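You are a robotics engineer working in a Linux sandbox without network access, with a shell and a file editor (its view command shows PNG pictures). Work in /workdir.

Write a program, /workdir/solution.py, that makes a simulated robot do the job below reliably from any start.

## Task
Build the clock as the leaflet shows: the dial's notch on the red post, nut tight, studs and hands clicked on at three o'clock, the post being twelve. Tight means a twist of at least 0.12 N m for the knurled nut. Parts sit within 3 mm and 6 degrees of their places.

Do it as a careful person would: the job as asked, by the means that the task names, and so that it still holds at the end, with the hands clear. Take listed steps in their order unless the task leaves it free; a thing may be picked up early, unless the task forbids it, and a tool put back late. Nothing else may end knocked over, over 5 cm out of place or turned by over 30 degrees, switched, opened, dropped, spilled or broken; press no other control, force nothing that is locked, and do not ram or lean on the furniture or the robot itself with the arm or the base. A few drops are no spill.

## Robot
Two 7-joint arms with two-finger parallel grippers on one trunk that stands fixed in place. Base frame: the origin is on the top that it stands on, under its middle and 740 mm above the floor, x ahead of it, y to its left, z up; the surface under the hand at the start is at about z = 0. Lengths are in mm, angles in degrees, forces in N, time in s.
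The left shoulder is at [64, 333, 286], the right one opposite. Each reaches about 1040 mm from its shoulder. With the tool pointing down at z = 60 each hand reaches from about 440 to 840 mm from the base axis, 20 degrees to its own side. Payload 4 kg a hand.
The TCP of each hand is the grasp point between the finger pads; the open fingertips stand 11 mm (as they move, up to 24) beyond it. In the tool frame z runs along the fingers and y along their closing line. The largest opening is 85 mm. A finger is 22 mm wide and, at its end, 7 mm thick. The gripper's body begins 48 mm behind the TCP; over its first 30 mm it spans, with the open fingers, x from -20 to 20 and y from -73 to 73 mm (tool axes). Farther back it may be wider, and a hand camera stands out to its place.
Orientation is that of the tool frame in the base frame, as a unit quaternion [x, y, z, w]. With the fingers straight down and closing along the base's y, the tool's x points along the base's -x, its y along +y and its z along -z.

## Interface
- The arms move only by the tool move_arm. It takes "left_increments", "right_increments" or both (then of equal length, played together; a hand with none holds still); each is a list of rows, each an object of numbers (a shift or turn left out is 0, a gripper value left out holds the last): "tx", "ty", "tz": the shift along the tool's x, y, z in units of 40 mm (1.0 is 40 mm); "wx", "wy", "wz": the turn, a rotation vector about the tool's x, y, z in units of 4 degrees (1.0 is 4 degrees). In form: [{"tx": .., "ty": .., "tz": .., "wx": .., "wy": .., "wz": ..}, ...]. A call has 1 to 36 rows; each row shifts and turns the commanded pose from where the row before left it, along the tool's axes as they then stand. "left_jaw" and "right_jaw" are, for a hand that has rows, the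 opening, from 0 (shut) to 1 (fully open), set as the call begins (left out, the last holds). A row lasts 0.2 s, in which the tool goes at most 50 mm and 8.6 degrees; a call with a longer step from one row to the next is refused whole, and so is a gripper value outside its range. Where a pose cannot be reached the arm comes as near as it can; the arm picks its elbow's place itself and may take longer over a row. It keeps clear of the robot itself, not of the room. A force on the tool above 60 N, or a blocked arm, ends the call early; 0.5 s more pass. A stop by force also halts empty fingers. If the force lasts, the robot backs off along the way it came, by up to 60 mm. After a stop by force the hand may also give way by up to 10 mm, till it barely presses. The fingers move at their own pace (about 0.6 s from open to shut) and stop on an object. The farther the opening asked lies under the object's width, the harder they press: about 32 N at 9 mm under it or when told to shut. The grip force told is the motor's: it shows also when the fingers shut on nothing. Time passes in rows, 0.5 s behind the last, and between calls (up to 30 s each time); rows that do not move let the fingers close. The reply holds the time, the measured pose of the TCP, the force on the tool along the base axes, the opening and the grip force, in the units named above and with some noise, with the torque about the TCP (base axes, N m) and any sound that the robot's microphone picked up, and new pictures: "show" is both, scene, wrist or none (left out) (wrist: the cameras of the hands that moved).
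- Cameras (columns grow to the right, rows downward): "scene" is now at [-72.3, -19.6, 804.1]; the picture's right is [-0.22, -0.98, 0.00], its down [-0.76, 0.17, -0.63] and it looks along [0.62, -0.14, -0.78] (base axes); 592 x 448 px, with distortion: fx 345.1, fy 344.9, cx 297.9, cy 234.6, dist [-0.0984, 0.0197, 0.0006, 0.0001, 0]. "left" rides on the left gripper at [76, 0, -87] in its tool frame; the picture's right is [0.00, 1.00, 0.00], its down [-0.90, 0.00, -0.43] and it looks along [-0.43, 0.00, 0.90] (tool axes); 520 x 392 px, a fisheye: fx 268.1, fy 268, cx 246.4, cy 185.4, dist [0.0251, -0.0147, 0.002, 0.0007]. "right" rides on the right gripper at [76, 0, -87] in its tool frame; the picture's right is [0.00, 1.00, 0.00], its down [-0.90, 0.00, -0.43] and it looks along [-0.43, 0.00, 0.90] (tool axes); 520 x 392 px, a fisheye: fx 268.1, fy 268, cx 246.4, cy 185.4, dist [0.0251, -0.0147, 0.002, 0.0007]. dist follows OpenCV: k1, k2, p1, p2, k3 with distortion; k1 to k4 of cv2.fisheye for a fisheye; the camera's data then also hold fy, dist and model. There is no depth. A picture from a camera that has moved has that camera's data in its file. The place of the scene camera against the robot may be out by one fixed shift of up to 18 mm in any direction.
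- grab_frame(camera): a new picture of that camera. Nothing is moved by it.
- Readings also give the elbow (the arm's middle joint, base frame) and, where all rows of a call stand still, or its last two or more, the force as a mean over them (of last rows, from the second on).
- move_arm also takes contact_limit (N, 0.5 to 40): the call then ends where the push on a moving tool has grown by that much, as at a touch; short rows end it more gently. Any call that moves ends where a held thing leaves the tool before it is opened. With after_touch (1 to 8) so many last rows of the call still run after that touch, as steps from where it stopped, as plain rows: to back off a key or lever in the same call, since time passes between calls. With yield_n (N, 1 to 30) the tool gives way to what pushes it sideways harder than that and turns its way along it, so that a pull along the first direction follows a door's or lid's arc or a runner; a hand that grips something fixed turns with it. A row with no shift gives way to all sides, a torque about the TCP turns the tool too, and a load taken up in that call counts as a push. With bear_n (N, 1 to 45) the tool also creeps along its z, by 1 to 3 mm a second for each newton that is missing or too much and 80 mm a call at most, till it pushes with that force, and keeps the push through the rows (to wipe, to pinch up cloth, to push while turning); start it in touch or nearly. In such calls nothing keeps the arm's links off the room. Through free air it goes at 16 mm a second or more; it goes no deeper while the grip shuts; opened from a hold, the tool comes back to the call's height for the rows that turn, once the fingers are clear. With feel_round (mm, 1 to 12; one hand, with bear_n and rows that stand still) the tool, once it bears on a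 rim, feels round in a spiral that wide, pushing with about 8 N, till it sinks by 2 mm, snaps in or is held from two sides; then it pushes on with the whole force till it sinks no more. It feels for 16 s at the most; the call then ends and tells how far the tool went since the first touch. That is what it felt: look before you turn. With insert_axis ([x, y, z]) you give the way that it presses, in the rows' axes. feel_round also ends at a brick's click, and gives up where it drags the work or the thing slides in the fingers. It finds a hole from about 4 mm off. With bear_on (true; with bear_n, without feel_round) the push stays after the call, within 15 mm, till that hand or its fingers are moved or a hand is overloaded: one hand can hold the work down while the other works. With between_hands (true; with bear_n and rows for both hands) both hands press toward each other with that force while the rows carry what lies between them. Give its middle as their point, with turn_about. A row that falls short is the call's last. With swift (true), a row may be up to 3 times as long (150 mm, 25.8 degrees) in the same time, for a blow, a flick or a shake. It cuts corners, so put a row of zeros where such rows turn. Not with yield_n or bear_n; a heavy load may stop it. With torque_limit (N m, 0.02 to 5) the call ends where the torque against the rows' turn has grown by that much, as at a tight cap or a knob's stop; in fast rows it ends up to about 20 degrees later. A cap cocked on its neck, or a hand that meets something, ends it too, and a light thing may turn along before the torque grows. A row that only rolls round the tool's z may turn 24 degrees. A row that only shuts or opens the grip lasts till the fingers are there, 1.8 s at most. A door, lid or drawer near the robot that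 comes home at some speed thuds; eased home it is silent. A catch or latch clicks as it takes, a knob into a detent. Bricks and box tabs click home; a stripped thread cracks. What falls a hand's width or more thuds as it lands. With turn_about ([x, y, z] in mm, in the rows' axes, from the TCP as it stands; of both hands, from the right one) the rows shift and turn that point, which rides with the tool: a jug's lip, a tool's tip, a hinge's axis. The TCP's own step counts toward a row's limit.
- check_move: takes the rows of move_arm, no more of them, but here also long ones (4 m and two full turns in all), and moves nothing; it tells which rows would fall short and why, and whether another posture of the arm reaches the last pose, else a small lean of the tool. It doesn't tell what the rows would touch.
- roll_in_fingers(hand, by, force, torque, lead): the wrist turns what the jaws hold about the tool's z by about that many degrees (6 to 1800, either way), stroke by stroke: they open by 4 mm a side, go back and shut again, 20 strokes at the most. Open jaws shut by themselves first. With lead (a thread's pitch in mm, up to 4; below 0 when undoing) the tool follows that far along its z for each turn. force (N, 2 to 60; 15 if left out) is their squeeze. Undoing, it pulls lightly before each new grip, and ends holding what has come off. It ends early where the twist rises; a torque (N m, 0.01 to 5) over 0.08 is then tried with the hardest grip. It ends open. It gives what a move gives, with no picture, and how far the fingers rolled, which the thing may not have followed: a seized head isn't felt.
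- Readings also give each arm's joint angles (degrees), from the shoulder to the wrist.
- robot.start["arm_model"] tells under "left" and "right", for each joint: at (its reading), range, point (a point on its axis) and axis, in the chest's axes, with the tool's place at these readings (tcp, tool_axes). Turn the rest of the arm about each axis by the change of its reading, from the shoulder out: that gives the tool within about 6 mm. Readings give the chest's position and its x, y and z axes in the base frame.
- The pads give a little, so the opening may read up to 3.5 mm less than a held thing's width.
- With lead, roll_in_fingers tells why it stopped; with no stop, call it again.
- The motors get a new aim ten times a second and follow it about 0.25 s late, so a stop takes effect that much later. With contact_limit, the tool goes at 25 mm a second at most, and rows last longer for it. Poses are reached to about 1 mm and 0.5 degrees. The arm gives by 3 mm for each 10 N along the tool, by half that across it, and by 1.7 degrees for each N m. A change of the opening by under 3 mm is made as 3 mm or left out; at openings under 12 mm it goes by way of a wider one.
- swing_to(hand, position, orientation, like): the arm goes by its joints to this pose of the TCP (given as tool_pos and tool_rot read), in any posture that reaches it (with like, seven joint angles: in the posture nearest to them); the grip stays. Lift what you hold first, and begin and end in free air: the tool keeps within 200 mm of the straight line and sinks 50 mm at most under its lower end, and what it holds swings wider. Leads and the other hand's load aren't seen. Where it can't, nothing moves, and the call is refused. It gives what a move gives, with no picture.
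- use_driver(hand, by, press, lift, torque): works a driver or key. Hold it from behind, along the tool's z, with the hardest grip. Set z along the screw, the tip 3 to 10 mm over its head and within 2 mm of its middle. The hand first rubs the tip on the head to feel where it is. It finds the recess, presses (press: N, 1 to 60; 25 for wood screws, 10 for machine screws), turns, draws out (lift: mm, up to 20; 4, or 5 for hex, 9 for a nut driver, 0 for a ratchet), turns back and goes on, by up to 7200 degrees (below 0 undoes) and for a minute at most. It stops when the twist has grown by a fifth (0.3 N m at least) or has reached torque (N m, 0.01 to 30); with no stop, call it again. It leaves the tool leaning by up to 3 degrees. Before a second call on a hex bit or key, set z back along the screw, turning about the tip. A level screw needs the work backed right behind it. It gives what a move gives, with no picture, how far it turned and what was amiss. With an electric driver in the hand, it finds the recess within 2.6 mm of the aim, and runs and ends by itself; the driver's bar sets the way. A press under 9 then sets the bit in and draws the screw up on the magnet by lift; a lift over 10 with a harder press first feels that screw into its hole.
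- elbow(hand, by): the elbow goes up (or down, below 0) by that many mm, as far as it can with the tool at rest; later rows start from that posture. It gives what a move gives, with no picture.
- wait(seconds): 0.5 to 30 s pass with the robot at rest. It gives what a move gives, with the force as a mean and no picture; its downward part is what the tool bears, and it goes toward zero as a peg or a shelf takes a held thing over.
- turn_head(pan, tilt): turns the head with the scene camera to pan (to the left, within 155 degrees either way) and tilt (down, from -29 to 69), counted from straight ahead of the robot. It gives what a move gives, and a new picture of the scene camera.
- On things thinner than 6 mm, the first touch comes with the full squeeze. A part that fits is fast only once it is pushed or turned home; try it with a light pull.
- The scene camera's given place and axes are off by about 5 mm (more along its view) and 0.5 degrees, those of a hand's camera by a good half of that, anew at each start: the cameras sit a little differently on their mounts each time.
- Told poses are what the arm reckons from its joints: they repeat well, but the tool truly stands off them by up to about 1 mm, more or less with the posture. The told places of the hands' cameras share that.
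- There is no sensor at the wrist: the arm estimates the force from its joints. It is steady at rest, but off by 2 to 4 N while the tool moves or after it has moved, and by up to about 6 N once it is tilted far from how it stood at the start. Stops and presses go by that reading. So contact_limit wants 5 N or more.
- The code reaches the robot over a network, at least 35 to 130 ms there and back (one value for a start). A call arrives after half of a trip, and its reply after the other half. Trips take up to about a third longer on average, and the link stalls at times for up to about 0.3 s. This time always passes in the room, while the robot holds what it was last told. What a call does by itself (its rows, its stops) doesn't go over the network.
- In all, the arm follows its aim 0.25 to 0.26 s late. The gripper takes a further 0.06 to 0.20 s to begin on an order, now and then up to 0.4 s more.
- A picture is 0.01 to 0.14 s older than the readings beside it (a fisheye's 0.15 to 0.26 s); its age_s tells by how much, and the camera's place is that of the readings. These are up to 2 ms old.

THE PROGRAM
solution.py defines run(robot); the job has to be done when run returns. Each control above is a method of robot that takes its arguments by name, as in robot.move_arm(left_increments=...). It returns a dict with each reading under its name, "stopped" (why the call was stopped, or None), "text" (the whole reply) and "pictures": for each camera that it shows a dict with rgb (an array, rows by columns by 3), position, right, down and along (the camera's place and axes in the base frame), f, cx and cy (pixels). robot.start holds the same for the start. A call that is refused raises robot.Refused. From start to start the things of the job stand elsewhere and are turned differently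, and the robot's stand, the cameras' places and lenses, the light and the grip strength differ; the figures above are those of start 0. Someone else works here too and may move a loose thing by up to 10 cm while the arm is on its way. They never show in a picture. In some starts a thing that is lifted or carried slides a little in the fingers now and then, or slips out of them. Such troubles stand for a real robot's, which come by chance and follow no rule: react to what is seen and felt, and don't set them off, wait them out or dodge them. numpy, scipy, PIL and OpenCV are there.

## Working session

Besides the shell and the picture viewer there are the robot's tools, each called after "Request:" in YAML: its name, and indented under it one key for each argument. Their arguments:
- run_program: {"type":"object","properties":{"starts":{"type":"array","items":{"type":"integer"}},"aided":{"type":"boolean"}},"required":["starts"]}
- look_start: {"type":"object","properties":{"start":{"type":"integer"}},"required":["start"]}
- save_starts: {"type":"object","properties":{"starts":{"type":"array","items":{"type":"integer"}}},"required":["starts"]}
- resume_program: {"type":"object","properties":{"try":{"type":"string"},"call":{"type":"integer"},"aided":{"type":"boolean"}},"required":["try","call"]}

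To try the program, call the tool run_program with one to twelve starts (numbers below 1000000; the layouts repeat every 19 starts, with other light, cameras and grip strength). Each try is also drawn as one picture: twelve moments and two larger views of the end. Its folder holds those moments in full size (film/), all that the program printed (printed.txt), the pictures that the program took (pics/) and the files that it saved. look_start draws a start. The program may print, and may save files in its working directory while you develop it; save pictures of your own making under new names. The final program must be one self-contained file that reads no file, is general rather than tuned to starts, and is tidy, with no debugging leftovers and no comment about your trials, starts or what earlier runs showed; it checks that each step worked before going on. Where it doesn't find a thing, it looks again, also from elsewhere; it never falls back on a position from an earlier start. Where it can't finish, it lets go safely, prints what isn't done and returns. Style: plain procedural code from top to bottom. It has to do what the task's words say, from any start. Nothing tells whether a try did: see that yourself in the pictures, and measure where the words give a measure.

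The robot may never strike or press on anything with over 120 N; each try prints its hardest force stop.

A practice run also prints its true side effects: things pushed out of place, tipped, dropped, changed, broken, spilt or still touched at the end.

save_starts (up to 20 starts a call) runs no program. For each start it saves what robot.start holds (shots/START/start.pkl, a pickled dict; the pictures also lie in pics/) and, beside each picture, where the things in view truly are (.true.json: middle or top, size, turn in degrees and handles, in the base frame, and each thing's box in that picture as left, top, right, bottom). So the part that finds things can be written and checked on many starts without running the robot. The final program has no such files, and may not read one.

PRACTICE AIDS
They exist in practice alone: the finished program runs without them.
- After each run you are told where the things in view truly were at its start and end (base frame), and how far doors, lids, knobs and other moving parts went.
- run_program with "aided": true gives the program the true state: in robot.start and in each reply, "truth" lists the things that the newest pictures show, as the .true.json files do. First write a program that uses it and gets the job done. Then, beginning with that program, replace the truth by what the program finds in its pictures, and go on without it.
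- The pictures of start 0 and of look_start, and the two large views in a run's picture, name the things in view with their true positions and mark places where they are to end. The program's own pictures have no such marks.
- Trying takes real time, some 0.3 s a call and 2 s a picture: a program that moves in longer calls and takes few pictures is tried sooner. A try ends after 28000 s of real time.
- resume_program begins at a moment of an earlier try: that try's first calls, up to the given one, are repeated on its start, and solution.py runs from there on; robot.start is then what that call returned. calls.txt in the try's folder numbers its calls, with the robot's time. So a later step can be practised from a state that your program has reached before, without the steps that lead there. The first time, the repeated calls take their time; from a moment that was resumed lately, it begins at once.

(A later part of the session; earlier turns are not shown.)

```bash
cd /workdir && ls && wc -l src/*.py src_old/*.py && cat src/a_core.py
```

```text
b1.py
build.py
cal0.npy
e1.py
e10.py
e11.py
e12.py
e2.py
e3.py
e4.py
e5.py
e6.py
e7.py
e8.py
e9.py
geo.py
k1.py
kin.py
lib0.py
m1.py
m2.py
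m3.py
m4.py
m5.py
mont.py
mounts.pkl
mv.py
off.py
pics
runs
s1.py
s2.py
s3.py
s4.py
s5.py
shots
solution.py
src
src_old
start0
t1.py
t2.py
t3.py
t4.py
t5.py
v
  324 src/a_core.py
  115 src/b_fit.py
   88 src/c_jig.py
   63 src/d_find.py
   40 src/zdev.py
  282 src_old/a_core.py
  103 src_old/b_fit.py
   54 src_old/c_jig.py
  103 src_old/d_parts.py
   35 src_old/f_dial.py
   40 src_old/zdev.py
 1247 total
"""Builds the poured wall clock in its jig, in the leaflet's order.

Lengths are in mm, angles in degrees, forces in N. A "place" is [x, y, z, yaw] in the base frame.
"""
import cv2
import numpy as np
from scipy.ndimage import map_coordinates, uniform_filter1d
from scipy.spatial.transform import Rotation

# The robot.
SHOULDER = np.array([60.0, -330.0, 286.0])      # of the right arm, which does the work
WRIST, REACH = 310.0, 715.0                     # TCP to wrist, and shoulder to wrist at most
UP, STILL = np.array([0.0, 0.0, 1.0]), np.zeros(3)
TRAVEL_Z = 125.0                                # TCP height at which a held part clears everything on the board

# What is fixed on the board, in the board's axes: middle, half sizes and top.
BOARD, RACK, BAR = (0, 0, 380, 167, 6), (265, -17, 66, 12, 18), (270, -92, 45, 4, 16)
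HAND_RESTS = [(204, 61, 31, 7, 24), (214, 116, 41, 7, 24)]
PEDESTAL = (-225, 22, 36)

# The clock in its jig: the height of each part's underside, and the radius of the stud holes and the posts.
SEAT = {"movement": 36.0, "rubber washer": 52.0, "dial": 55.0, "brass washer": 61.0, "nut": 62.6, "stud": 61.0,
        "hour hand": 71.6, "minute hand": 78.1}
SHAFT_TOP = 84.5
HOLE_RADIUS, RED_POST_RADIUS = 68.75, 82.0

# Everything that the program knows while it runs.
known = {}


class Trouble(Exception):
    """A step that cannot be completed."""


# ---------------------------------------------------------------- geometry

def heading(angle):
    return np.array([np.cos(np.radians(angle)), np.sin(np.radians(angle)), 0.0])


def angle_of(vector):
    return np.degrees(np.arctan2(vector[1], vector[0]))


def wrap(angle, period=360.0):
    return (angle + period / 2) % period - period / 2


def turn(vector):
    """Rotation matrix of a rotation vector in degrees."""
    return Rotation.from_rotvec(vector, degrees=True).as_matrix()


def turn_vector(matrix):
    return Rotation.from_matrix(matrix).as_rotvec(degrees=True)


def at(xy, z):
    return np.array([xy[0], xy[1], z], float)


def apart(a, b):
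    return float(np.hypot(a[0] - b[0], a[1] - b[1]))


def to_base(place, points):
    return np.asarray(points, float) @ turn(UP * place[3]).T + place[:3]


def to_local(place, points):
    return (np.asarray(points, float) - place[:3]) @ turn(UP * place[3])


def downward(yaw, lean=0.0):
    """Tool pointing down, its camera looking along yaw, the fingers leaning that way by lean."""
    return turn(UP * yaw) @ turn([0.0, 180.0 - lean, 0.0])


# ---------------------------------------------------------------- moving the arms

def command(name, **arguments):
    known["reply"] = getattr(known["robot"], name)(**{key: value for key, value in arguments.items() if value is not None})
    known["sounds"] += str(known["reply"].get("heard", ""))
    return known["reply"]


def pose(hand="right"):
    reply = known["reply"]
    return np.array(reply[hand + "_tool_pos"], float), Rotation.from_quat(reply[hand + "_tool_rot"]).as_matrix()


def gap(hand="right"):
    return known["reply"][hand + "_finger_gap"]


def force(hand="right"):
    return np.array(known["reply"][hand + "_ft_force"], float)


def tip_reach(opening):
    """How far the fingertips stand beyond the TCP at this opening."""
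    return np.sqrt(57.4 ** 2 - (opening / 2 - 5.4) ** 2) - 33.1


def follow(hand, poses, step=45.0, swing=8.0, still=0, jaw=None, **options):
    """Goes through the poses on straight lines, from the pose last commanded."""
    position, rotation = known["aim"][hand]
    rows = []
    for goal, goal_rotation in poses:
        spin = turn_vector(rotation.T @ goal_rotation)
        rolls_only = np.linalg.norm(goal - position) < 0.01 and np.hypot(*spin[:2]) < 0.01
        count = int(max(np.linalg.norm(goal - position) / step, np.linalg.norm(spin) / (22 if rolls_only else swing))) + 1
        for i in range(count):
            shift = (rotation @ turn(spin * i / count)).T @ (goal - position) / count
            values = np.r_[shift / 40, spin / count / 4]
            rows.append(dict(zip(("tx", "ty", "tz", "wx", "wy", "wz"), map(float, values))))
        position, rotation = np.array(goal, float), goal_rotation
    rows += [{}] * still
    if jaw is not None:
        options[hand + "_jaw"] = float(np.clip(jaw / 85, 0, 1))
    known["aim"][hand] = position, rotation
    for first in range(0, len(rows), 36):
        reply = command("move_arm", **{hand + "_increments": rows[first:first + 36]}, **options)
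        if reply["stopped"]:
            known["aim"][hand] = pose(hand)
            break
    return reply


def move(position, rotation=None, hand="right", **options):
    rotation = known["aim"][hand][1] if rotation is None else rotation
    return follow(hand, [(np.array(position, float), rotation)], **options)


def shift(vector, hand="right", **options):
    return move(known["aim"][hand][0] + vector, None, hand, **options)


def approach(position, rotation, lifts=(14.0, 7.0, 0.0), limit=8):
    """Comes down to a pose in steps, taking out after each what the arm is off. False where it touches on the way."""
    trim = np.zeros(3)
    for number, lift in enumerate(lifts):
        goal = position + lift * UP
        step = 30 if number == 0 else 2.5
        if move(goal + trim, rotation, step=step, contact_limit=limit if number else None)["stopped"]:
            return False
        trim = np.clip(trim + 0.7 * (goal - pose()[0]) / (1 + 0.4 * number), -2, 2)
    return True


def set_jaw(opening):
    shift(STILL, jaw=opening, still=2)


def yaw_of(rotation):
    return angle_of(rotation[:, 1]) - 90


def bearing(point):
    return angle_of(point[:3] - SHOULDER)


def roll_of(yaw, point):
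    """The yaw of a downward tool against its arm; the wrist covers about 15 to 345 of it."""
    return (yaw - bearing(point)) % 360


def roll_now():
    position, rotation = known["aim"]["right"]
    return roll_of(yaw_of(rotation), position)


def lean_for(point):
    """The lean that a tool at roll 180 needs to work at a far point."""
    return -float(np.clip((apart(point, SHOULDER) - 680) / 4, 0, 45))


def reachable(position, rotation):
    wrist = at(position, max(position[2], 100)) - WRIST * rotation[:, 2]
    return np.linalg.norm(wrist - SHOULDER) < REACH and 20 < roll_of(yaw_of(rotation), position) < 340


def travel(position, yaw, lean=0.0, height=TRAVEL_Z, **options):
    """Takes the tool over everything to a new pose, rolling the way that the wrist allows. False where it falls short."""
    start, rotation = known["aim"]["right"]
    rolls = roll_now(), roll_of(yaw, position)
    leans = np.degrees(np.arctan2(rotation[:, 2] @ heading(yaw_of(rotation)), -rotation[2, 2])), lean
    a, b = at(start, max(start[2], height)), at(position, max(position[2], height))
    poses = [(a, rotation)] if a[2] > start[2] + 1 else []
    parts = int(max(abs(rolls[1] - rolls[0]) / 30, apart(a, b) / 170)) + 1
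    for part in np.arange(1, parts + 1) / parts:
        point = a + (b - a) * part
        poses.append((point, downward(bearing(point) + np.interp(part, [0, 1], rolls), np.interp(part, [0, 1], leans))))
    if b[2] > position[2]:
        poses.append((np.array(position, float), downward(yaw, lean)))
    return arrive(poses, **options)


def arrive(poses, still=2, **options):
    """Follows the poses and tells whether the tool got to the last of them."""
    stopped = follow("right", poses, still=still, **options)["stopped"]
    position, rotation = pose()
    if np.linalg.norm(position - poses[-1][0]) > 5 or np.linalg.norm(turn_vector(rotation.T @ poses[-1][1])) > 2.5:
        known["aim"]["right"] = position, rotation
        return False
    return not stopped


# ---------------------------------------------------------------- the cameras

def view_of(picture, camera):
    axes = np.array([picture["right"], picture["down"], picture["along"]], float).T
    view = dict(picture, camera=camera, axes=Rotation.from_matrix(axes).as_matrix())
    view["image"] = cv2.GaussianBlur(np.asarray(picture["rgb"], np.float32), (0, 0), 0.6)
    view["free"] = np.ones(view["image"].shape[:2], np.uint8)
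    if camera != "scene":
        view["tool"], view["gap"] = pose(camera), gap(camera)
        mask_gripper(view)
    return view


def look(camera="right"):
    return view_of(known["robot"].grab_frame(camera=camera)["pictures"][camera], camera)


def camera_pose(view):
    """The told pose of the camera, corrected by what was measured of its mount."""
    mount = view["mount"] if "mount" in view else known["mount"][view["camera"]]
    return view["position"] + view["axes"] @ mount[:3], view["axes"] @ turn(mount[3:])


def project(view, points):
    origin, axes = camera_pose(view)
    q, k = (np.asarray(points, float) - origin) @ axes, view["dist"]
    radius = np.maximum(np.hypot(q[..., 0], q[..., 1]), 1e-9)
    if view["model"] == "fisheye":
        bent = np.minimum(np.arctan2(radius, q[..., 2]), 1.6)
        bent = bent * np.polyval([k[3], k[2], k[1], k[0], 1], bent ** 2)
    else:
        bent = np.minimum(radius / np.maximum(q[..., 2], 1e-3), 3.0)
        bent = bent * np.polyval([k[1], k[0], 1], bent ** 2)
    scale = bent / radius
    return np.stack([view["f"] * scale * q[..., 0] + view["cx"], view["fy"] * scale * q[..., 1] + view["cy"]], -1)


def mask_gripper(view):
    """Marks the pixels that the gripper and the lens's rim hide."""
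    position, rotation = view["tool"]
    half, tip = view["gap"] / 2, tip_reach(view["gap"])
    hidden = np.zeros_like(view["free"])
    boxes = [(-22, 22, -76, 76, -85, -45)]
    for side in (1, -1):
        boxes.append((-12, 12, side * (half - 1), side * (half + 9), tip - 38, tip + 1))
        boxes.append((-12, 12, side * (half + 5), side * (half + 16), tip - 38, tip - 14))
        boxes.append((-20, 20, side * (half - 1), side * 76, -50, tip - 36))
    for box in boxes:
        corners = np.array(np.meshgrid(*[np.linspace(box[i], box[i + 1], 4) for i in (0, 2, 4)])).reshape(3, -1).T
        hull = cv2.convexHull(np.round(project(view, corners @ rotation.T + position)).astype(np.int32))
        cv2.fillConvexPoly(hidden, hull, 1)
    rows, columns = np.indices(hidden.shape)
    hidden[np.hypot(columns - view["cx"], rows - view["cy"]) > 285] = 1
    view["free"] = 1 - cv2.dilate(hidden, np.ones((7, 7), np.uint8))


def sample(image, pixels):
    return map_coordinates(image, [pixels[..., 1], pixels[..., 0]], order=1, mode="constant")


def top_view(view, image, middle, z, half, scale):
    """An image of this view as seen on the level z from above: rows along y, columns along x."""
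    steps = np.arange(-half, half + scale / 2, scale)
    x, y = np.meshgrid(middle[0] + steps, middle[1] + steps)
    points = np.stack([x, y, np.full_like(x, z)], -1)
    pixels = project(view, points)
    return sample(image, pixels), sample(view["free"].astype(np.float32), pixels) > 0.99, points


def match(view, image, middle, z, half, scale, pattern, size, yaws=(0,), count=1):
    """The places where pattern(x, y) lies best on the image, each with how strongly it shows there.

    The pattern is +1 where the image should be high and -1 where it should be low, and reaches out by size."""
    top, seen, points = top_view(view, image, middle, z, half, scale)
    steps = np.arange(-int(size / scale), int(size / scale) + 1) * scale
    x, y = np.meshgrid(steps, steps)
    layers = np.dstack([seen, seen * top]).astype(np.float32)
    best, best_yaw = np.full(top.shape, -9.0), np.zeros(top.shape)
    for yaw in yaws:
        c, s, _ = heading(yaw)
        signs = pattern(c * x + s * y, c * y - s * x)
        score, share = 0.0, 1.0
        for sign in (1, -1):
            kernel = (signs == sign).astype(np.float32) / np.sum(signs == sign)
            weight, total = cv2.split(cv2.filter2D(layers, -1, kernel, borderType=cv2.BORDER_CONSTANT))
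            score = score + sign * total / np.maximum(weight, 0.01)
            share = np.minimum(share, weight)
        better = (share > 0.55) & (score > best)
        best[better], best_yaw[better] = score[better], yaw
    peaks = []
    for _ in range(count):
        index = np.unravel_index(np.argmax(best), best.shape)
        peaks.append((np.r_[points[index], best_yaw[index]], float(best[index])))
        best[np.linalg.norm(points - points[index], axis=2) < min(size, 30)] = -9.0
    return peaks


def disc(outer, inner=-np.inf):
    """The signed distance from a disc or a ring."""
    return lambda x, y: np.maximum(np.hypot(x, y) - outer, inner - np.hypot(x, y))


def strip(first, last, half_width):
    """The signed distance from a rectangle that lies along x."""
    return lambda x, y: np.maximum(np.maximum(first - x, x - last), np.abs(y) - half_width)


def rimmed(rim, *shapes):
    """The pattern of a thing made of these shapes: +1 on it and -1 on a rim around it."""
    def pattern(x, y):
        distance = np.min([shape(x, y) for shape in shapes], 0)
        return 2 * (distance < 0) - (distance < rim)

    return pattern
```

```bash
cd /workdir && cat src/b_fit.py src/c_jig.py src/d_find.py src/zdev.py build.py
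```

```text
def brightness(view):
    return np.sqrt(view["image"].mean(2) / 255)


def darkness(view):
    return -brightness(view)


def red_light(view):
    return view["image"][..., 0] / 255


def yellowness(view):
    return view["image"] @ [1, 1, -2] / (view["image"].sum(2) + 30)


def warmth(view):
    """Red over blue, as a logarithm: high on wood and brass, low on the blue board."""
    return np.log((view["image"][..., 0] + 8) / (view["image"][..., 2] + 8))


def redness(view):
    return np.log((view["image"][..., 0] + 8) / (view["image"][..., 1] + 8))


# ---------------------------------------------------------------- fitting outlines to pictures
# An outline has a row for each edge point: x, y, z, the outward direction, and the wall's depth below it.

def ring(radius, z, wall=0.0, middle=(0.0, 0.0), count=28):
    """A round edge; a radius below zero makes it the edge of a hole."""
    angles = np.arange(count) * 360 / count
    out = np.c_[np.cos(np.radians(angles)), np.sin(np.radians(angles))]
    return np.c_[middle + radius * out, np.full(count, z), angles, np.full(count, wall)]


def path(corners, z, wall=0.0, spacing=4.0):
    """Straight edges through these corners, with the thing on their left."""
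    rows = []
    for a, b in zip(np.array(corners[:-1], float), np.array(corners[1:], float)):
        count = max(int(apart(a, b) / spacing), 1)
        rows += [[*(a + (b - a) * (i + 1) / (count + 1)), z, angle_of(b - a) - 90, wall] for i in range(count)]
    return np.array(rows)


def box(half_x, half_y, z, wall=0.0, spacing=4.0):
    return path([(half_x, -half_y), (half_x, half_y), (-half_x, half_y), (-half_x, -half_y), (half_x, -half_y)],
                z, wall, spacing)


def draw(view, outline, place):
    """The pixels of an outline at a place, and the outward direction at each of them.

    A wall that faces the camera shows its foot. Two more values in the place tilt the thing."""
    rotation = turn(UP * place[3]) if len(place) == 4 else turn([*place[4:6], 0]) @ turn(UP * place[3])
    angles = np.radians(outline[:, 3])
    out = np.c_[np.cos(angles), np.sin(angles), 0 * angles] @ rotation.T
    points = outline[:, :3] @ rotation.T + place[:3]
    facing = np.sum((camera_pose(view)[0] - points) * out, 1) > 0
    points = points - np.outer(facing * outline[:, 4], rotation[:, 2])
    pixels = project(view, points)
    along = project(view, points + 0.1 * np.cross(rotation[:, 2], out)) - pixels
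    return pixels, np.c_[-along[:, 1], along[:, 0]] / np.linalg.norm(along, axis=1, keepdims=True)


def contrast(view, image, outline, place):
    """How much higher the image is just inside an outline than just outside it."""
    pixels, out = draw(view, outline, place)
    seen = sample(view["free"].astype(np.float32), pixels) > 0.5
    return np.sum((sample(image, pixels - 1.5 * out) - sample(image, pixels + 1.5 * out))[seen]) / max(np.sum(seen), len(seen) / 2)


def find_edges(view, image, pixels, out, width):
    """Where the image falls most steeply across an outline: the pixels, the fall, and which ones are in sight."""
    steps = np.arange(-width - 1, width + 1.01, 0.25)
    grid = pixels[:, None] + out[:, None] * steps[:, None]
    values = sample(image, grid)
    fall = values[:, :-6] - values[:, 6:]
    rows, best = np.arange(len(pixels)), np.clip(fall.argmax(1), 1, fall.shape[1] - 2)
    a, b, c = fall[rows, best - 1], fall[rows, best], fall[rows, best + 1]
    offset = steps[3 + best] + 0.125 * np.clip((a - c) / np.minimum(a - 2 * b + c, -1e-9), -2, 2)
    seen = sample(view["free"].astype(np.float32), grid[:, ::4]).min(1) > 0.5
    return pixels + out * offset[:, None], np.where((b >= a) & (b >= c), b, 0.0), seen


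def fit(views, layer, drawing, start, spread, widths, least=0.02):
    """The values for which drawing(view, values) lies on the edges of the views' layer, and the share that does.

    spread says how far each value may be from its start; widths are the pixels searched in each round."""
    values, spread = np.array(start, float), np.array(spread, float)
    images, free, share = [layer(view) for view in views], np.flatnonzero(spread), 0.0
    for width in widths:
        drawn = [drawing(view, values) for view in views]
        found = [find_edges(view, image, *lines, width) for view, image, lines in zip(views, images, drawn)]
        pixels, out = (np.concatenate(part) for part in zip(*drawn))
        edges, fall, seen = (np.concatenate(part) for part in zip(*found))
        slopes = []
        for index in free:
            moved = values + 0.01 * (np.arange(len(values)) == index)
            change = np.concatenate([drawing(view, moved)[0] for view in views]) - pixels
            slopes.append(np.clip(np.sum(change * out, 1) / 0.01, -30, 30))
        slopes, miss, good = np.array(slopes).T, np.sum((edges - pixels) * out, 1), seen & (fall > least)
        step = np.zeros(len(free))
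        for _ in range(5):
            weight = good / np.hypot(1, (miss - slopes @ step) / (0.3 * width)) / 0.6
            step = np.linalg.lstsq(np.r_[slopes * weight[:, None], np.diag(1 / spread[free])],
                                   np.r_[miss * weight, ((start - values) / np.maximum(spread, 1e-9))[free]], rcond=None)[0]
        values[free] += step
        share = np.sum(good & (np.abs(miss - slopes @ step) < 0.7)) / max(np.sum(seen), 0.25 * len(seen))
    return values, float(share)


def fit_place(views, layer, outline, place, spread, widths=(4, 3, 2, 1.5), least=0.02):
    return fit(views, layer, lambda view, values: draw(view, outline, values), place, spread, widths, least)


# ---------------------------------------------------------------- the board and the jig

JIG_RIM = np.vstack([box(36.8, 36.8, 43)] + [ring(7, 55, middle=HOLE_RADIUS * heading(a)[:2], count=16) for a in (0, 90, 180, 270)])

# Where the hand camera looks for things from: the TCP in the board's axes.
LOOKOUTS = [(250, -25, 190), (250, 120, 190), (30, -25, 190), (30, 110, 190), (420, 20, 190), (-130, -10, 190)]


def find_board():
    """Finds the blue board with the scene camera."""
    def pattern(x, y):
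        return 2 * (strip(-380, 380, 167)(x, y) < 0) - (strip(-410, 410, 197)(x, y) < 0).astype(int) - (strip(-340, 340, 127)(x, y) < 0)

    for pan in (None, -25, -50, 0, 25):
        if pan is not None:
            command("turn_head", pan=pan, tilt=50)
        view = look("scene")
        place, score = match(view, -np.clip(warmth(view), -0.8, 0.8), [650, -300], BOARD[4], 750, 6, pattern, 460, np.arange(46, 226, 2))[0]
        log("board", place, score)
        if score > 0.15:
            known["board"] = np.r_[at(place, 0), place[3]]
            return
    raise Trouble("the work board is not in sight")


def look_out(u, v, z):
    """A view across the board from this point above it."""
    point = to_base(known["board"], [u, v, z])
    lean = lean_for(point + 30 * heading(bearing(point)))
    travel(point, known["board"][3] + (90 if lean == 0 else 50), lean, jaw=85)
    return look()


def measure_board():
    """Corrects the board's place by its stud rack."""
    for lookout in LOOKOUTS[:2] + [(230, -10, 150)]:
        view, board = look_out(*lookout), known["board"]
        rack, _ = match(view, np.clip(warmth(view), -0.3, 0.5), to_base(board, [*RACK[:2], 0]), RACK[4], 130, 2,
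                        rimmed(10, strip(-64, 64, 11)), 80, board[3] + np.arange(-8, 9, 2))[0]
        rack, share = fit_place([view], red_light, box(*RACK[2:4], 0), rack, [5, 5, 0, 3], (5, 4, 3, 2, 1.5))
        log("rack", rack, share)
        if share > 0.55:
            known["board"] = np.r_[to_base(rack, [-RACK[0], -RACK[1], -RACK[4]]), rack[3]]
            return
    raise Trouble("the stud rack is not in sight")


def find_jig():
    """Finds the jig from above the board, then measures it and the mount of the hand camera from four sides."""
    yaw = known["board"][3] - 90
    for u in (100, 20, 200):
        travel(to_base(known["board"], [u, 0, 310]), yaw, jaw=85)
        view = look()
        place, _ = match(view, np.clip(warmth(view), -0.3, 0.5), known["board"], 43, 400, 3, rimmed(19, strip(-35, 35, 35)), 78, np.arange(0, 90, 5))[0]
        views = []
        for way, z in ((0, 150), (90, 110), (180, 100), (270, 130)):
            travel(at(place, z) + heading(yaw + way) * (54 - 0.4 * z), yaw + way)
            views.append(dict(look(), index=len(views)))
        jig, mount, share = calibrate(views, np.r_[place[:2], 0, place[3]])
        log("jig", jig, mount, share)
        if share > 0.7:
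            known["mount"]["right"] = mount
            known["jig"] = np.r_[jig[:3], twelve_way(views, jig)]
            return
    raise Trouble("the jig is not in sight")


def calibrate(views, jig):
    """The jig's place and the camera's mount that fit these views; each view may be a little off as well."""
    def drawing(outline):
        return lambda view, values: draw(dict(view, mount=values[4:10] + np.r_[values[10:].reshape(-1, 3)[view["index"]], 0, 0, 0]),
                                         outline, values[:4])

    count = 3 * len(views)
    values, _ = fit(views, warmth, drawing(box(36.8, 36.8, 43, 23)), np.r_[jig, np.zeros(6 + count)],
                    [20, 20, 0, 10, 6, 6, 6, 0, 0, 0] + [0] * count, (18, 10, 6), 0.05)
    values, share = fit(views, red_light, drawing(JIG_RIM), values,
                        [20, 20, 0, 10, 6, 6, 6, 0.5, 0.5, 0.5] + [0.4] * count, (5, 4, 3, 2, 1.5, 1.5))
    return values[:4], values[4:10], share


def twelve_way(views, jig):
    """The direction from the jig's middle to its red post."""
    ways = jig[3] + np.arange(4) * 90
    reds = [sum(sample(redness(view), project(view, at(jig, 62) + RED_POST_RADIUS * heading(way))[None])[0] for view in views) for way in ways]
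    return wrap(ways[np.argmax(reds)])


# ---------------------------------------------------------------- finding the parts

def hand_outline(tip, widest, half_width):
    """The outline of a clock hand that points along x from its hub."""
    return np.vstack([ring(6, 5.5, 2, count=24)[[4, 5, 6, 7, 8, 16, 17, 18, 19, 20]],
                      path([(-7, 3.2), (-16, 3.2), (-16, -3.2), (-7, -3.2)], 5.5, 2, 2),
                      path([(7, -3.2), (widest, -half_width), (tip, 0), (widest, half_width), (7, 3.2)], 5.5, 2, 3)])


def part(outline, layer, shapes, length, width, height, turns=0):
    """How a part looks. length is how far it reaches from its middle; turns is the angle by which its looks repeat."""
    rim = 2.5 + width / 12
    return dict(outline=outline, layer=layer, pattern=rimmed(rim, *shapes), size=length + rim, width=width, height=height, turns=turns)


# A part's place is the middle of its underside (of a hand's hub, of a stud's head). A lying stud's pin points along its yaw.
PARTS = {
    "movement": part(box(27.8, 27.8, 15.6, 15.2), darkness, [strip(-28, 28, 28)], 42, 56, 16, 90),
    "rubber washer": part(ring(10.8, 2.5, 2.5), darkness, [disc(11, 4.5)], 11, 22, 2.5),
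    "brass washer": part(ring(7.8, 1.6, 1.6), yellowness, [disc(7.8, 4)], 8, 16, 1.6),
    "nut": part(ring(7.3, 8, 7.5), yellowness, [disc(7.6, 3.5)], 8, 15, 8),
    "stud": part(ring(5.6, 8, 7.5), yellowness, [disc(6)], 6, 12, 8),
    "lying stud": part(np.vstack([path([(4, 3), (4, 5.8), (-4, 5.8), (-4, -5.8), (4, -5.8), (4, -3)], 5.8, spacing=1.4),
                                  path([(5, -1.9), (9, -1.3), (9, 1.3), (5, 1.9)], 5.8, spacing=1.2)]),
                       yellowness, [strip(-4, 4, 5.8), strip(4, 9, 1.8)], 9, 12, 11.6, 360),
    "hour hand": part(hand_outline(45, 24, 5.5), darkness, [disc(6), strip(-16, 42, 3.5), strip(14, 32, 5)], 42, 12, 5.5, 360),
    "minute hand": part(hand_outline(64, 35, 4.2), darkness, [disc(6), strip(-16, 58, 3.5)], 58, 12, 5.5, 360),
}
LOOKALIKES = [("movement",), ("rubber washer",), ("brass washer", "nut", "stud", "lying stud"), ("hour hand", "minute hand")]


def spot(name, view, middle, z, half, scale, count=1):
    """The likeliest places of a part that lies at about the height z, each with its score."""
    part = PARTS[name]
    middle_z = part["outline"][0, 2] - part["outline"][0, 4] / 2
    yaws = np.arange(0, part["turns"] or 1, min(250 / part["size"], 15))
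    peaks = match(view, part["layer"](view), middle, z + middle_z, half, scale, part["pattern"], part["size"], yaws, count)
    return [(place - [0, 0, middle_z, 0], score) for place, score in peaks]


def measure(name, views, place, play=3.0):
    """A part's place as these views show it, and the share of its outline that they show there."""
    part = PARTS[name]
    return fit_place(views, part["layer"], part["outline"], place, [3, 3, play, 6 * bool(part["turns"])], (4, 3, 2, 2))


def locate(name, views, guess):
    """Measures a part near a guess, from a view straight above it and a slanting one."""
    part, origin = PARTS[name], camera_pose(views[0])[0]
    place, _ = spot(name, views[0], guess, guess[2], part["size"] + 11, 0.3 + part["size"] / 100)[0]
    image, rises = part["layer"](views[1]), np.arange(-14, 14.1, 1.0)
    places = [place + rise * np.r_[(origin - place[:3]) / (origin[2] - place[2]), 0] for rise in rises]
    place = max(places, key=lambda place: contrast(views[1], image, part["outline"], place))
    return measure(name, views, place)


def candidates(name, view, z):
    """The places in a look-out view that may hold a part, each with its merit, the best first."""
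    part, found = PARTS[name], []
    for place, score in spot(name, view, view["tool"][0], z, 270, 1.3 + part["size"] / 40, 10):
        place, share = measure(name, [view], place, 0.0)
        found.append((place, score * share))
    return sorted(found, key=lambda entry: -entry[1])
# ---- development hooks
import pickle as _pk, sys as _sys
np.set_printoptions(linewidth=200, suppress=True, precision=2)
_look, _command, _print = look, command, print
_log = open("log.txt", "w")
def log(*a): _print(*a, file=_log, flush=True)
def print(*a): log(*a); _print(*a)
def _state(): return {k: x for k, x in known.items() if k not in ("robot", "reply")}
def _truth(r):
    if "truth" in r: known["truth"] = r["truth"]
def tru(name):
    return [t for t in known.get("truth", []) if t["name"] == name]
def look(camera="right"):
    r = known["robot"].grab_frame(camera=camera); _truth(r)
    v = view_of(r["pictures"][camera], camera)
    n = known["npic"] = known.get("npic", 0) + 1
    d = {k: x for k, x in v.items() if k not in ("image", "free")}
    known["ncall"] = known.get("ncall", 0) + 1
    d["known"] = _state()
    d["who"] = [_sys._getframe(i).f_code.co_name for i in (1, 2)]
    _pk.dump(d, open("v%03d.pkl" % n, "wb"))
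    log("   [%d] pic %d %s %s" % (known["ncall"], n, camera, d["who"]))
    return v
def command(name, **a):
    known["ncall"] = known.get("ncall", 0) + 1
    r = _command(name, **a)
    h = "left" if ("left_increments" in a or a.get("hand") == "left") else "right"
    opts = {k.replace("_increments", "").replace("contact_limit", "cl"): (len(x) if k.endswith("increments") else (round(x, 2) if isinstance(x, float) else x)) for k, x in a.items() if k not in ("position", "orientation", "like") and x is not None}
    extra = {k: x for k, x in r.items() if not k.startswith(("left", "right", "chest", "head")) and k not in ("text", "pictures", "t", "stopped", "truth")}
    e = pose(h)[0] - known["aim"][h][0]
    log("   [%d] t%.0f %s%s p%s e%s F%s g%s %s %s" % (known["ncall"], r["t"], "" if name == "move_arm" else name, str(opts).replace("'", ""), r[h + "_tool_pos"], np.round(e, 1), r[h + "_ft_force"], r[h + "_finger_gap"], (r["stopped"] or "")[:250], str(extra)[:500] if extra else ""))
    open("texts.txt", "a").write("[%d] %s\n" % (known["ncall"], r["text"]))
    return r
def mark(label):
    _pk.dump(_state(), open("state_%s.pkl" % label, "wb")); log("== mark", label, "call", known.get("ncall", 0))
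def begin(robot, path=None):
    known.update(robot=robot, reply=robot.start, sounds="", fitted={}, studded=[], mount={c: np.zeros(6) for c in ("left", "right", "scene")})
    known["aim"] = {h: pose(h) for h in ("left", "right")}
    _truth(robot.start)
    if path: known.update(_pk.loads(path))
"""build.py exp.py [run label]: solution.py = src + dev hooks + experiment"""
import sys,glob,pickle
s=''.join(open(f).read() for f in sorted(glob.glob('/workdir/src/[a-y]_*.py')))
if len(sys.argv)>1:
    s+='\n'+open('/workdir/src/zdev.py').read()
    st=None
    if len(sys.argv)>2:
        d=pickle.load(open(glob.glob(f'/workdir/runs/{sys.argv[2]}*/state_{sys.argv[3]}.pkl')[0],'rb')); st=pickle.dumps(d); print('resume at call',d['ncall'])
    s+=f'\nSTATE={st!r}\nLABEL={(sys.argv[3] if st else None)!r}\n'+open(sys.argv[1]).read()
open('/workdir/solution.py','w').write(s.rstrip('\n')+'\n')
compile(s,'solution.py','exec')
```

```bash
cd /workdir && cat src_old/d_parts.py src_old/f_dial.py; cat off.py s2.py s3.py s5.py e12.py
```

```text
# ---------------------------------------------------------------- the parts

def hand_shape(tip, widest, half_width):
    """The outline of a clock hand that points along x from its hub."""
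    return np.vstack([ring(6, 5.5, 2, count=24)[[4, 5, 6, 7, 8, 16, 17, 18, 19, 20]],
                      path([(-7, 3.2), (-16, 3.2), (-16, -3.2), (-7, -3.2)], 5.5, 2, 2),
                      path([(7, -3.2), (widest, -half_width), (tip, 0), (widest, half_width), (7, 3.2)], 5.5, 2, 3)])


# Each part's place is the middle of its underside (a stud's: of its head). turns: the angle by which its looks repeat.
PARTS = {
    "movement": dict(outline=box(27.8, 27.8, 15.6, 15.2), layer=darkness, width=56, height=16, turns=90),
    "rubber washer": dict(outline=ring(10.8, 2.5, 2.5), layer=darkness, width=22, height=2.5, turns=0),
    "brass washer": dict(outline=ring(7.8, 1.6, 1.6), layer=yellowness, width=16, height=1.6, turns=0),
    "nut": dict(outline=ring(7.3, 8, 7.5), layer=yellowness, width=15, height=8, turns=0),
    "stud": dict(outline=ring(5.6, 8, 7.5), layer=yellowness, width=12, height=8, turns=0),
    "hour hand": dict(outline=hand_shape(45, 24, 5.5), layer=darkness, width=12, height=5.5, turns=360),
    "minute hand": dict(outline=hand_shape(64, 35, 4.2), layer=darkness, width=12, height=5.5, turns=360),
}

# What is fixed on the board, in the board's axes: middle, half sizes and top.
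RACK, BAR = (265, -17, 66, 12, 18), (270, -92, 45, 4, 16)
HAND_RESTS = [(204, 61, 31, 7, 24), (214, 116, 41, 7, 24)]
PEDESTAL = (-225, 22, 36)


def look_twice(point, z, jaw=85):
    """Two views of a point from opposite sides."""
    yaw = tool_yaw()
    bearing = angle_of(point[:2] - SHOULDER["right"])
    roll = np.clip(roll_of(yaw, known["aim"]["right"][0]), 30, 330)
    roll = min(roll, 150) if roll < 180 else max(roll, 210)
    travel(at(point, z), bearing + roll, still=2, jaw=jaw)
    views = [look()]
    spin(180 if roll < 180 else -180, still=2)
    return views + [look()]


def tool_yaw():
    return angle_of(known["aim"]["right"][1][:, 1]) - 90


def measure(name, views, guess):
    """A part's place as two views show it, and the share of its outline that they show there."""
    part = PARTS[name]
    free = 8 if part["turns"] else 0
    place, _ = fit_place(views, part["layer"], part["outline"], guess, [5, 5, 2, free], (8, 5, 3))
    return fit_place(views, part["layer"], part["outline"], place, [3, 3, 4, free], (3, 2, 2))


def slab(place, x, y, half_x, half_y, z, spacing=2.0):
    """Points that cover the top of a block."""
    xs, ys = (np.linspace(-half, half, int(2 * half / spacing) + 2) for half in (half_x, half_y))
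    return to_base(place, [(x + a, y + b, z) for a in xs for b in ys])


def brass_around(views, place, own_radius):
    """Points on the brass things round a place: where no view that sees the point shows anything else."""
    brass, sighted = True, False
    for view in views:
        top, seen, points = top_view(view, yellowness(view) - board_yellow(view), place, place[2] + 3, 50, 1.0)
        brass, sighted = brass & ((top > 0.55) | ~seen), sighted | seen
    solid = cv2.morphologyEx((brass & sighted).astype(np.uint8), cv2.MORPH_OPEN, np.ones((4, 4), np.uint8))
    points = points[cv2.dilate(solid, np.ones((3, 3), np.uint8)) > 0]
    points[:, 2] = known["board"][2] + np.where(on_fixture(points, RACK), 26, 19)
    return points[np.hypot(*(points - place[:3]).T[:2]) > own_radius + 2]


def board_yellow(view):
    return np.percentile(yellowness(view)[view["free"] > 0], 15)


def on_fixture(points, fixture, margin=0.0):
    x, y = to_local(known["board"], points).T[:2]
    return in_box(x - fixture[0], y - fixture[1], fixture[2] + margin, fixture[3] + margin) > 0


def clearance(points, position, rotation, inner, opening):
    """The least distance of these points from the gripper, its fingers anywhere between two openings."""
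    x, y, z = ((points - position) @ rotation).T
    back, half = tip_reach(inner) - z, opening / 2
    half_x = np.interp(back, [20, 37, 48, 85, 100, 115], [11, 14, 20, 20, 38, 48])
    half_y = np.interp(back, [10, 18, 37, 48, 85, 100, 115], [half + 7.5, half + 14, half + 19, half + 33, 64 + half / 5, 64, 50])
    between = np.minimum(inner / 2 - np.abs(y), 68 - back)
    return float(np.min(np.max([np.abs(x) - half_x, np.abs(y) - half_y, between, -back], 0), initial=50))


def choose_grasp(name, place, obstacles, tips, yaws, slides=(0, -3, 3, -5, 5, -7, 7), spares=(10, 7, 5)):
    """The freest way to take a part with the fingertips at a height: (room, yaw, TCP, opening)."""
    width, options = PARTS[name]["width"], []
    obstacles = obstacles[np.hypot(*(obstacles - place[:3]).T[:2]) < 110]
    for yaw in yaws:
        if not 25 < roll_of(yaw, place) < 335:
            continue
        for slide in slides:
            for spare in spares:
                position = at(place, tips + tip_reach(width)) + slide * heading(yaw)
                room = clearance(obstacles, position, downward(yaw), width, width + spare)
                merit = min(room, 4) - 0.2 * abs(slide) - 0.3 * (spares[0] - spare) - 0.002 * abs(wrap(yaw - tool_yaw()))
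                options.append((merit, room, yaw, position, width + spare))
    return max(options, key=lambda option: option[0])[1:]


# ---------------------------------------------------------------- the dial

DIAL = np.vstack([ring(84.7, 6, 6, count=72)[2:-1]]
                 + [ring(-3.75, 6, middle=HOLE_RADIUS * heading(a)[:2], count=10) for a in (90, 180, 270)])
PINCH_DEPTH = 20.0


def measure_dial(view, guess):
    """The dial's place, its yaw pointing to the red notch."""
    place, _ = fit_place([view], brightness, ring(84.7, 6, 6, count=72), guess, [10, 10, 0, 0], (14, 8, 4))
    ways = np.arange(360)
    rim = np.array([[at(place, place[2] + 6) + radius * heading(way) for way in ways] for radius in (76, 78, 80, 82)])
    red = uniform_filter1d(sample(redness(view), project(view, rim)).mean(0), 11, mode="wrap")
    place[3] = red.argmax()
    return fit_place([view], brightness, DIAL, place, [3, 3, 0, 5])


def pinching(way, tilt):
    """Tool pointing along way and down by tilt, one finger above the other, its camera on the left."""
    along, side = heading(way) * np.cos(np.radians(tilt)) - UP * np.sin(np.radians(tilt)), heading(way + 90)
    return np.c_[side, np.cross(along, side), along]


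def wedge_gap(angle):
    """The opening at which fingers that stand at this angle to the dial touch both of its faces."""
    return (6 + PINCH_DEPTH * np.sin(np.radians(angle))) / np.cos(np.radians(angle))


def rim_pose(dial, way, lifted, tilt):
    """The tool's pose at the near rim while the dial is tipped by lifted over the far edge of its pedestal."""
    rotation, opening = pinching(way, tilt), wedge_gap(tilt - lifted)
    corner = dial[:3] + 35 * heading(way) - 120 * pinching(way, lifted)[:, 2]
    return corner + rotation @ [0, opening / 2, PINCH_DEPTH - tip_reach(opening)], rotation


"""offline helpers: load the program's source and saved views"""
import pickle,glob,sys,cv2,numpy as np,time
np.set_printoptions(linewidth=200,suppress=True,precision=2)
for _f in sorted(glob.glob('/workdir/src/[a-y]_*.py')): exec(compile(open(_f).read(),_f,'exec'))
from mont import mont
known['mount']={c:np.zeros(6) for c in ('left','right','scene')}
def R(run): return run if '/' in run else glob.glob(f'/workdir/runs/{run}')[0]
def V(run,i,use=False):
    v=pickle.load(open(f'{R(run)}/v{i:03d}.pkl','rb'))
    v["image"]=cv2.GaussianBlur(np.asarray(v["rgb"],np.float32),(0,0),0.6); v["free"]=np.ones(v["image"].shape[:2],np.uint8)
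    if use: known.update(v['known'])
    if v['camera']!='scene': mask_gripper(v)
    return v
def TR(run):
    T={}
    for t in pickle.load(open(R(run)+'/truth.pkl','rb')).values(): T.setdefault(t['name'],[]).append(t)
    return T
def over(v,pix,sc=4,half=None,mid=None,mask=False):
    pix=np.concatenate(pix) if isinstance(pix,list) else pix
    im=v['rgb'][:,:,::-1].copy()
    if mask: im[v['free']==0]=im[v['free']==0]//2+np.array([40,0,0],np.uint8)
    mid=(pix.min(0)+pix.max(0))/2 if mid is None else np.array(mid,float)
    half=int((pix.max(0)-pix.min(0)).max()/2+8) if half is None else half
    o=np.round(mid).astype(int)-half
    im=cv2.warpAffine(im,np.array([[sc,0,-o[0]*sc],[0,sc,-o[1]*sc]],float),(int(2*half*sc),int(2*half*sc)),flags=cv2.INTER_CUBIC)
    for u in (pix-o)*sc: cv2.circle(im,(int(round(u[0])),int(round(u[1]))),1,(0,255,0),-1)
    return im
RUNS=['006_start1','006_start12']+['007_start%d'%s for s in (4,7,13,14,15,18)]
from off import *
NAMES={'clock movement':'movement','knurled nut':'nut','hour stud':'stud'}
D18=sorted(glob.glob('/workdir/runs/018_*'))
def things(r):
    d=pickle.load(open(r+'/truth2.pkl','rb')); out=[]
    for k,(n,c) in enumerate(d['done']):
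        t=[t for t in d['T'].values() if t['name']==n and apart(t['centre'],c)<3][0]; n=NAMES.get(n,n); p=np.r_[t['centre'][:2],t['foot_top_z'][0],t['yaw']]
        if n=='stud' and t['tilt']<20: p[2]+=5
        if n=='stud' and 60<t['tilt']<120: n='lying stud'; p[2]=6
        if 'hand' in n: p[3]=135; p[:3]-=heading(135)*(14.5 if n[0]=='h' else 24)
        out.append((n,p,t['tilt'],13+2*k))
    return out
if __name__=='__main__':
  for r in D18:
    v=V(r,8,True); v=V(r,7); TT=things(r); s=r[-2:]+' '
    for n in ('movement','rubber washer','brass washer','nut','stud','hour hand','minute hand'):
        t0=time.time(); pk=spot(n,v,v['tool'][0],10,330,3 if n=='movement' else 1.5,7)
        lab=lambda p:([m[:2] for m,q,_,_ in TT if apart(p,q)<12]+['--'])[0]
        s+='| '+n[:2]+': '+' '.join(f'{lab(p)}{sc*100:.0f}' for p,sc in pk[:7 if n=='stud' else 3])+' '
    print(s)
from s2 import *
for r in D18:
    v=V(r,8,True); v=V(r,7); TT=things(r); s=r[-2:]+' '
    for n in ('movement','nut','stud','hour hand'):
        t0=time.time(); pk=candidates(n,v,{'movement':6,'stud':11,'nut':6}.get(n,16))
        lab=lambda p:([m[:2] for m,q,_,_ in TT if apart(p,q)<(14 if m!='movement' else 20)]+['--'])[0]
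        s+='| '+n[:2]+': '+' '.join(f'{lab(p)}{sc*100:.0f}' for p,sc in pk[:7 if n=='stud' else 3])+' '
    print(s,round(time.time()-t0,1))
from s2 import *
np.random.seed(0)
from collections import defaultdict
S=defaultdict(list)
for r in D18:
    for n,p,tilt,i in things(r):
        vs=[V(r,i,True),V(r,i+1)]; g=p+np.r_[np.random.uniform(-4,4,3),0]
        fam=[f for f in LOOKALIKES if n in f][0]
        res={m:locate(m,vs,g) for m in fam}
        q=res[n][0]; e=q-p; e[3]=wrap(e[3],PARTS[n]['turns'] or 1e-9)
        S[n+(' inv' if tilt>120 else '')].append(np.r_[e,[res[m][1] for m in fam]])
for n,a in S.items():
    a=np.array(a); print(n,len(a)); print('  mean',a.mean(0),'\n  min ',a.min(0),'\n  max ',a.max(0))
def close_views(guess):
    lean=lean_for(guess); yaw=bearing(guess)+np.clip(roll_now(),150,210); R=downward(yaw,lean)
    z=120 if apart(guess,known['jig'])<230 else 85
    p=at(guess,z)-at(R@[76,0,-87],0)
    travel(p,yaw,lean,height=z,jaw=85); a=look()
    travel(at(guess,z),yaw,lean,height=z); return a,look()
def run(robot):
    begin(robot,STATE)
    move(at(pose()[0],370)); move([330,220,380],hand='left')
    find_board(); find_jig(); 
    T={}
    def keep():
        for t in known['truth']: T[(t['name'],)+tuple(np.round(np.array(t['centre'])/8))]=t
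    keep(); measure_board(); keep(); mark('board')
    for l in LOOKOUTS[1:]: look_out(*l); keep()
    done=[]
    for n in ('clock movement','rubber washer','brass washer','knurled nut','hour stud','hour hand','minute hand'):
        for t in [t for t in list(T.values()) if t['name']==n]:
            if any(m==n and apart(c,t['centre'])<6 for m,c in done): continue
            g=np.array(t['centre'])+np.r_[np.random.uniform(-3,3,2),0]
            if 'hand' in n: g=g-heading(known['board'][3])*(14 if n[0]=='h' else 24)
            close_views(g); keep(); done.append((n,t['centre'])); log('thing',n,t['centre'],known['npic']-1)
    _pk.dump(dict(T=T,done=done),open('truth2.pkl','wb'))
```

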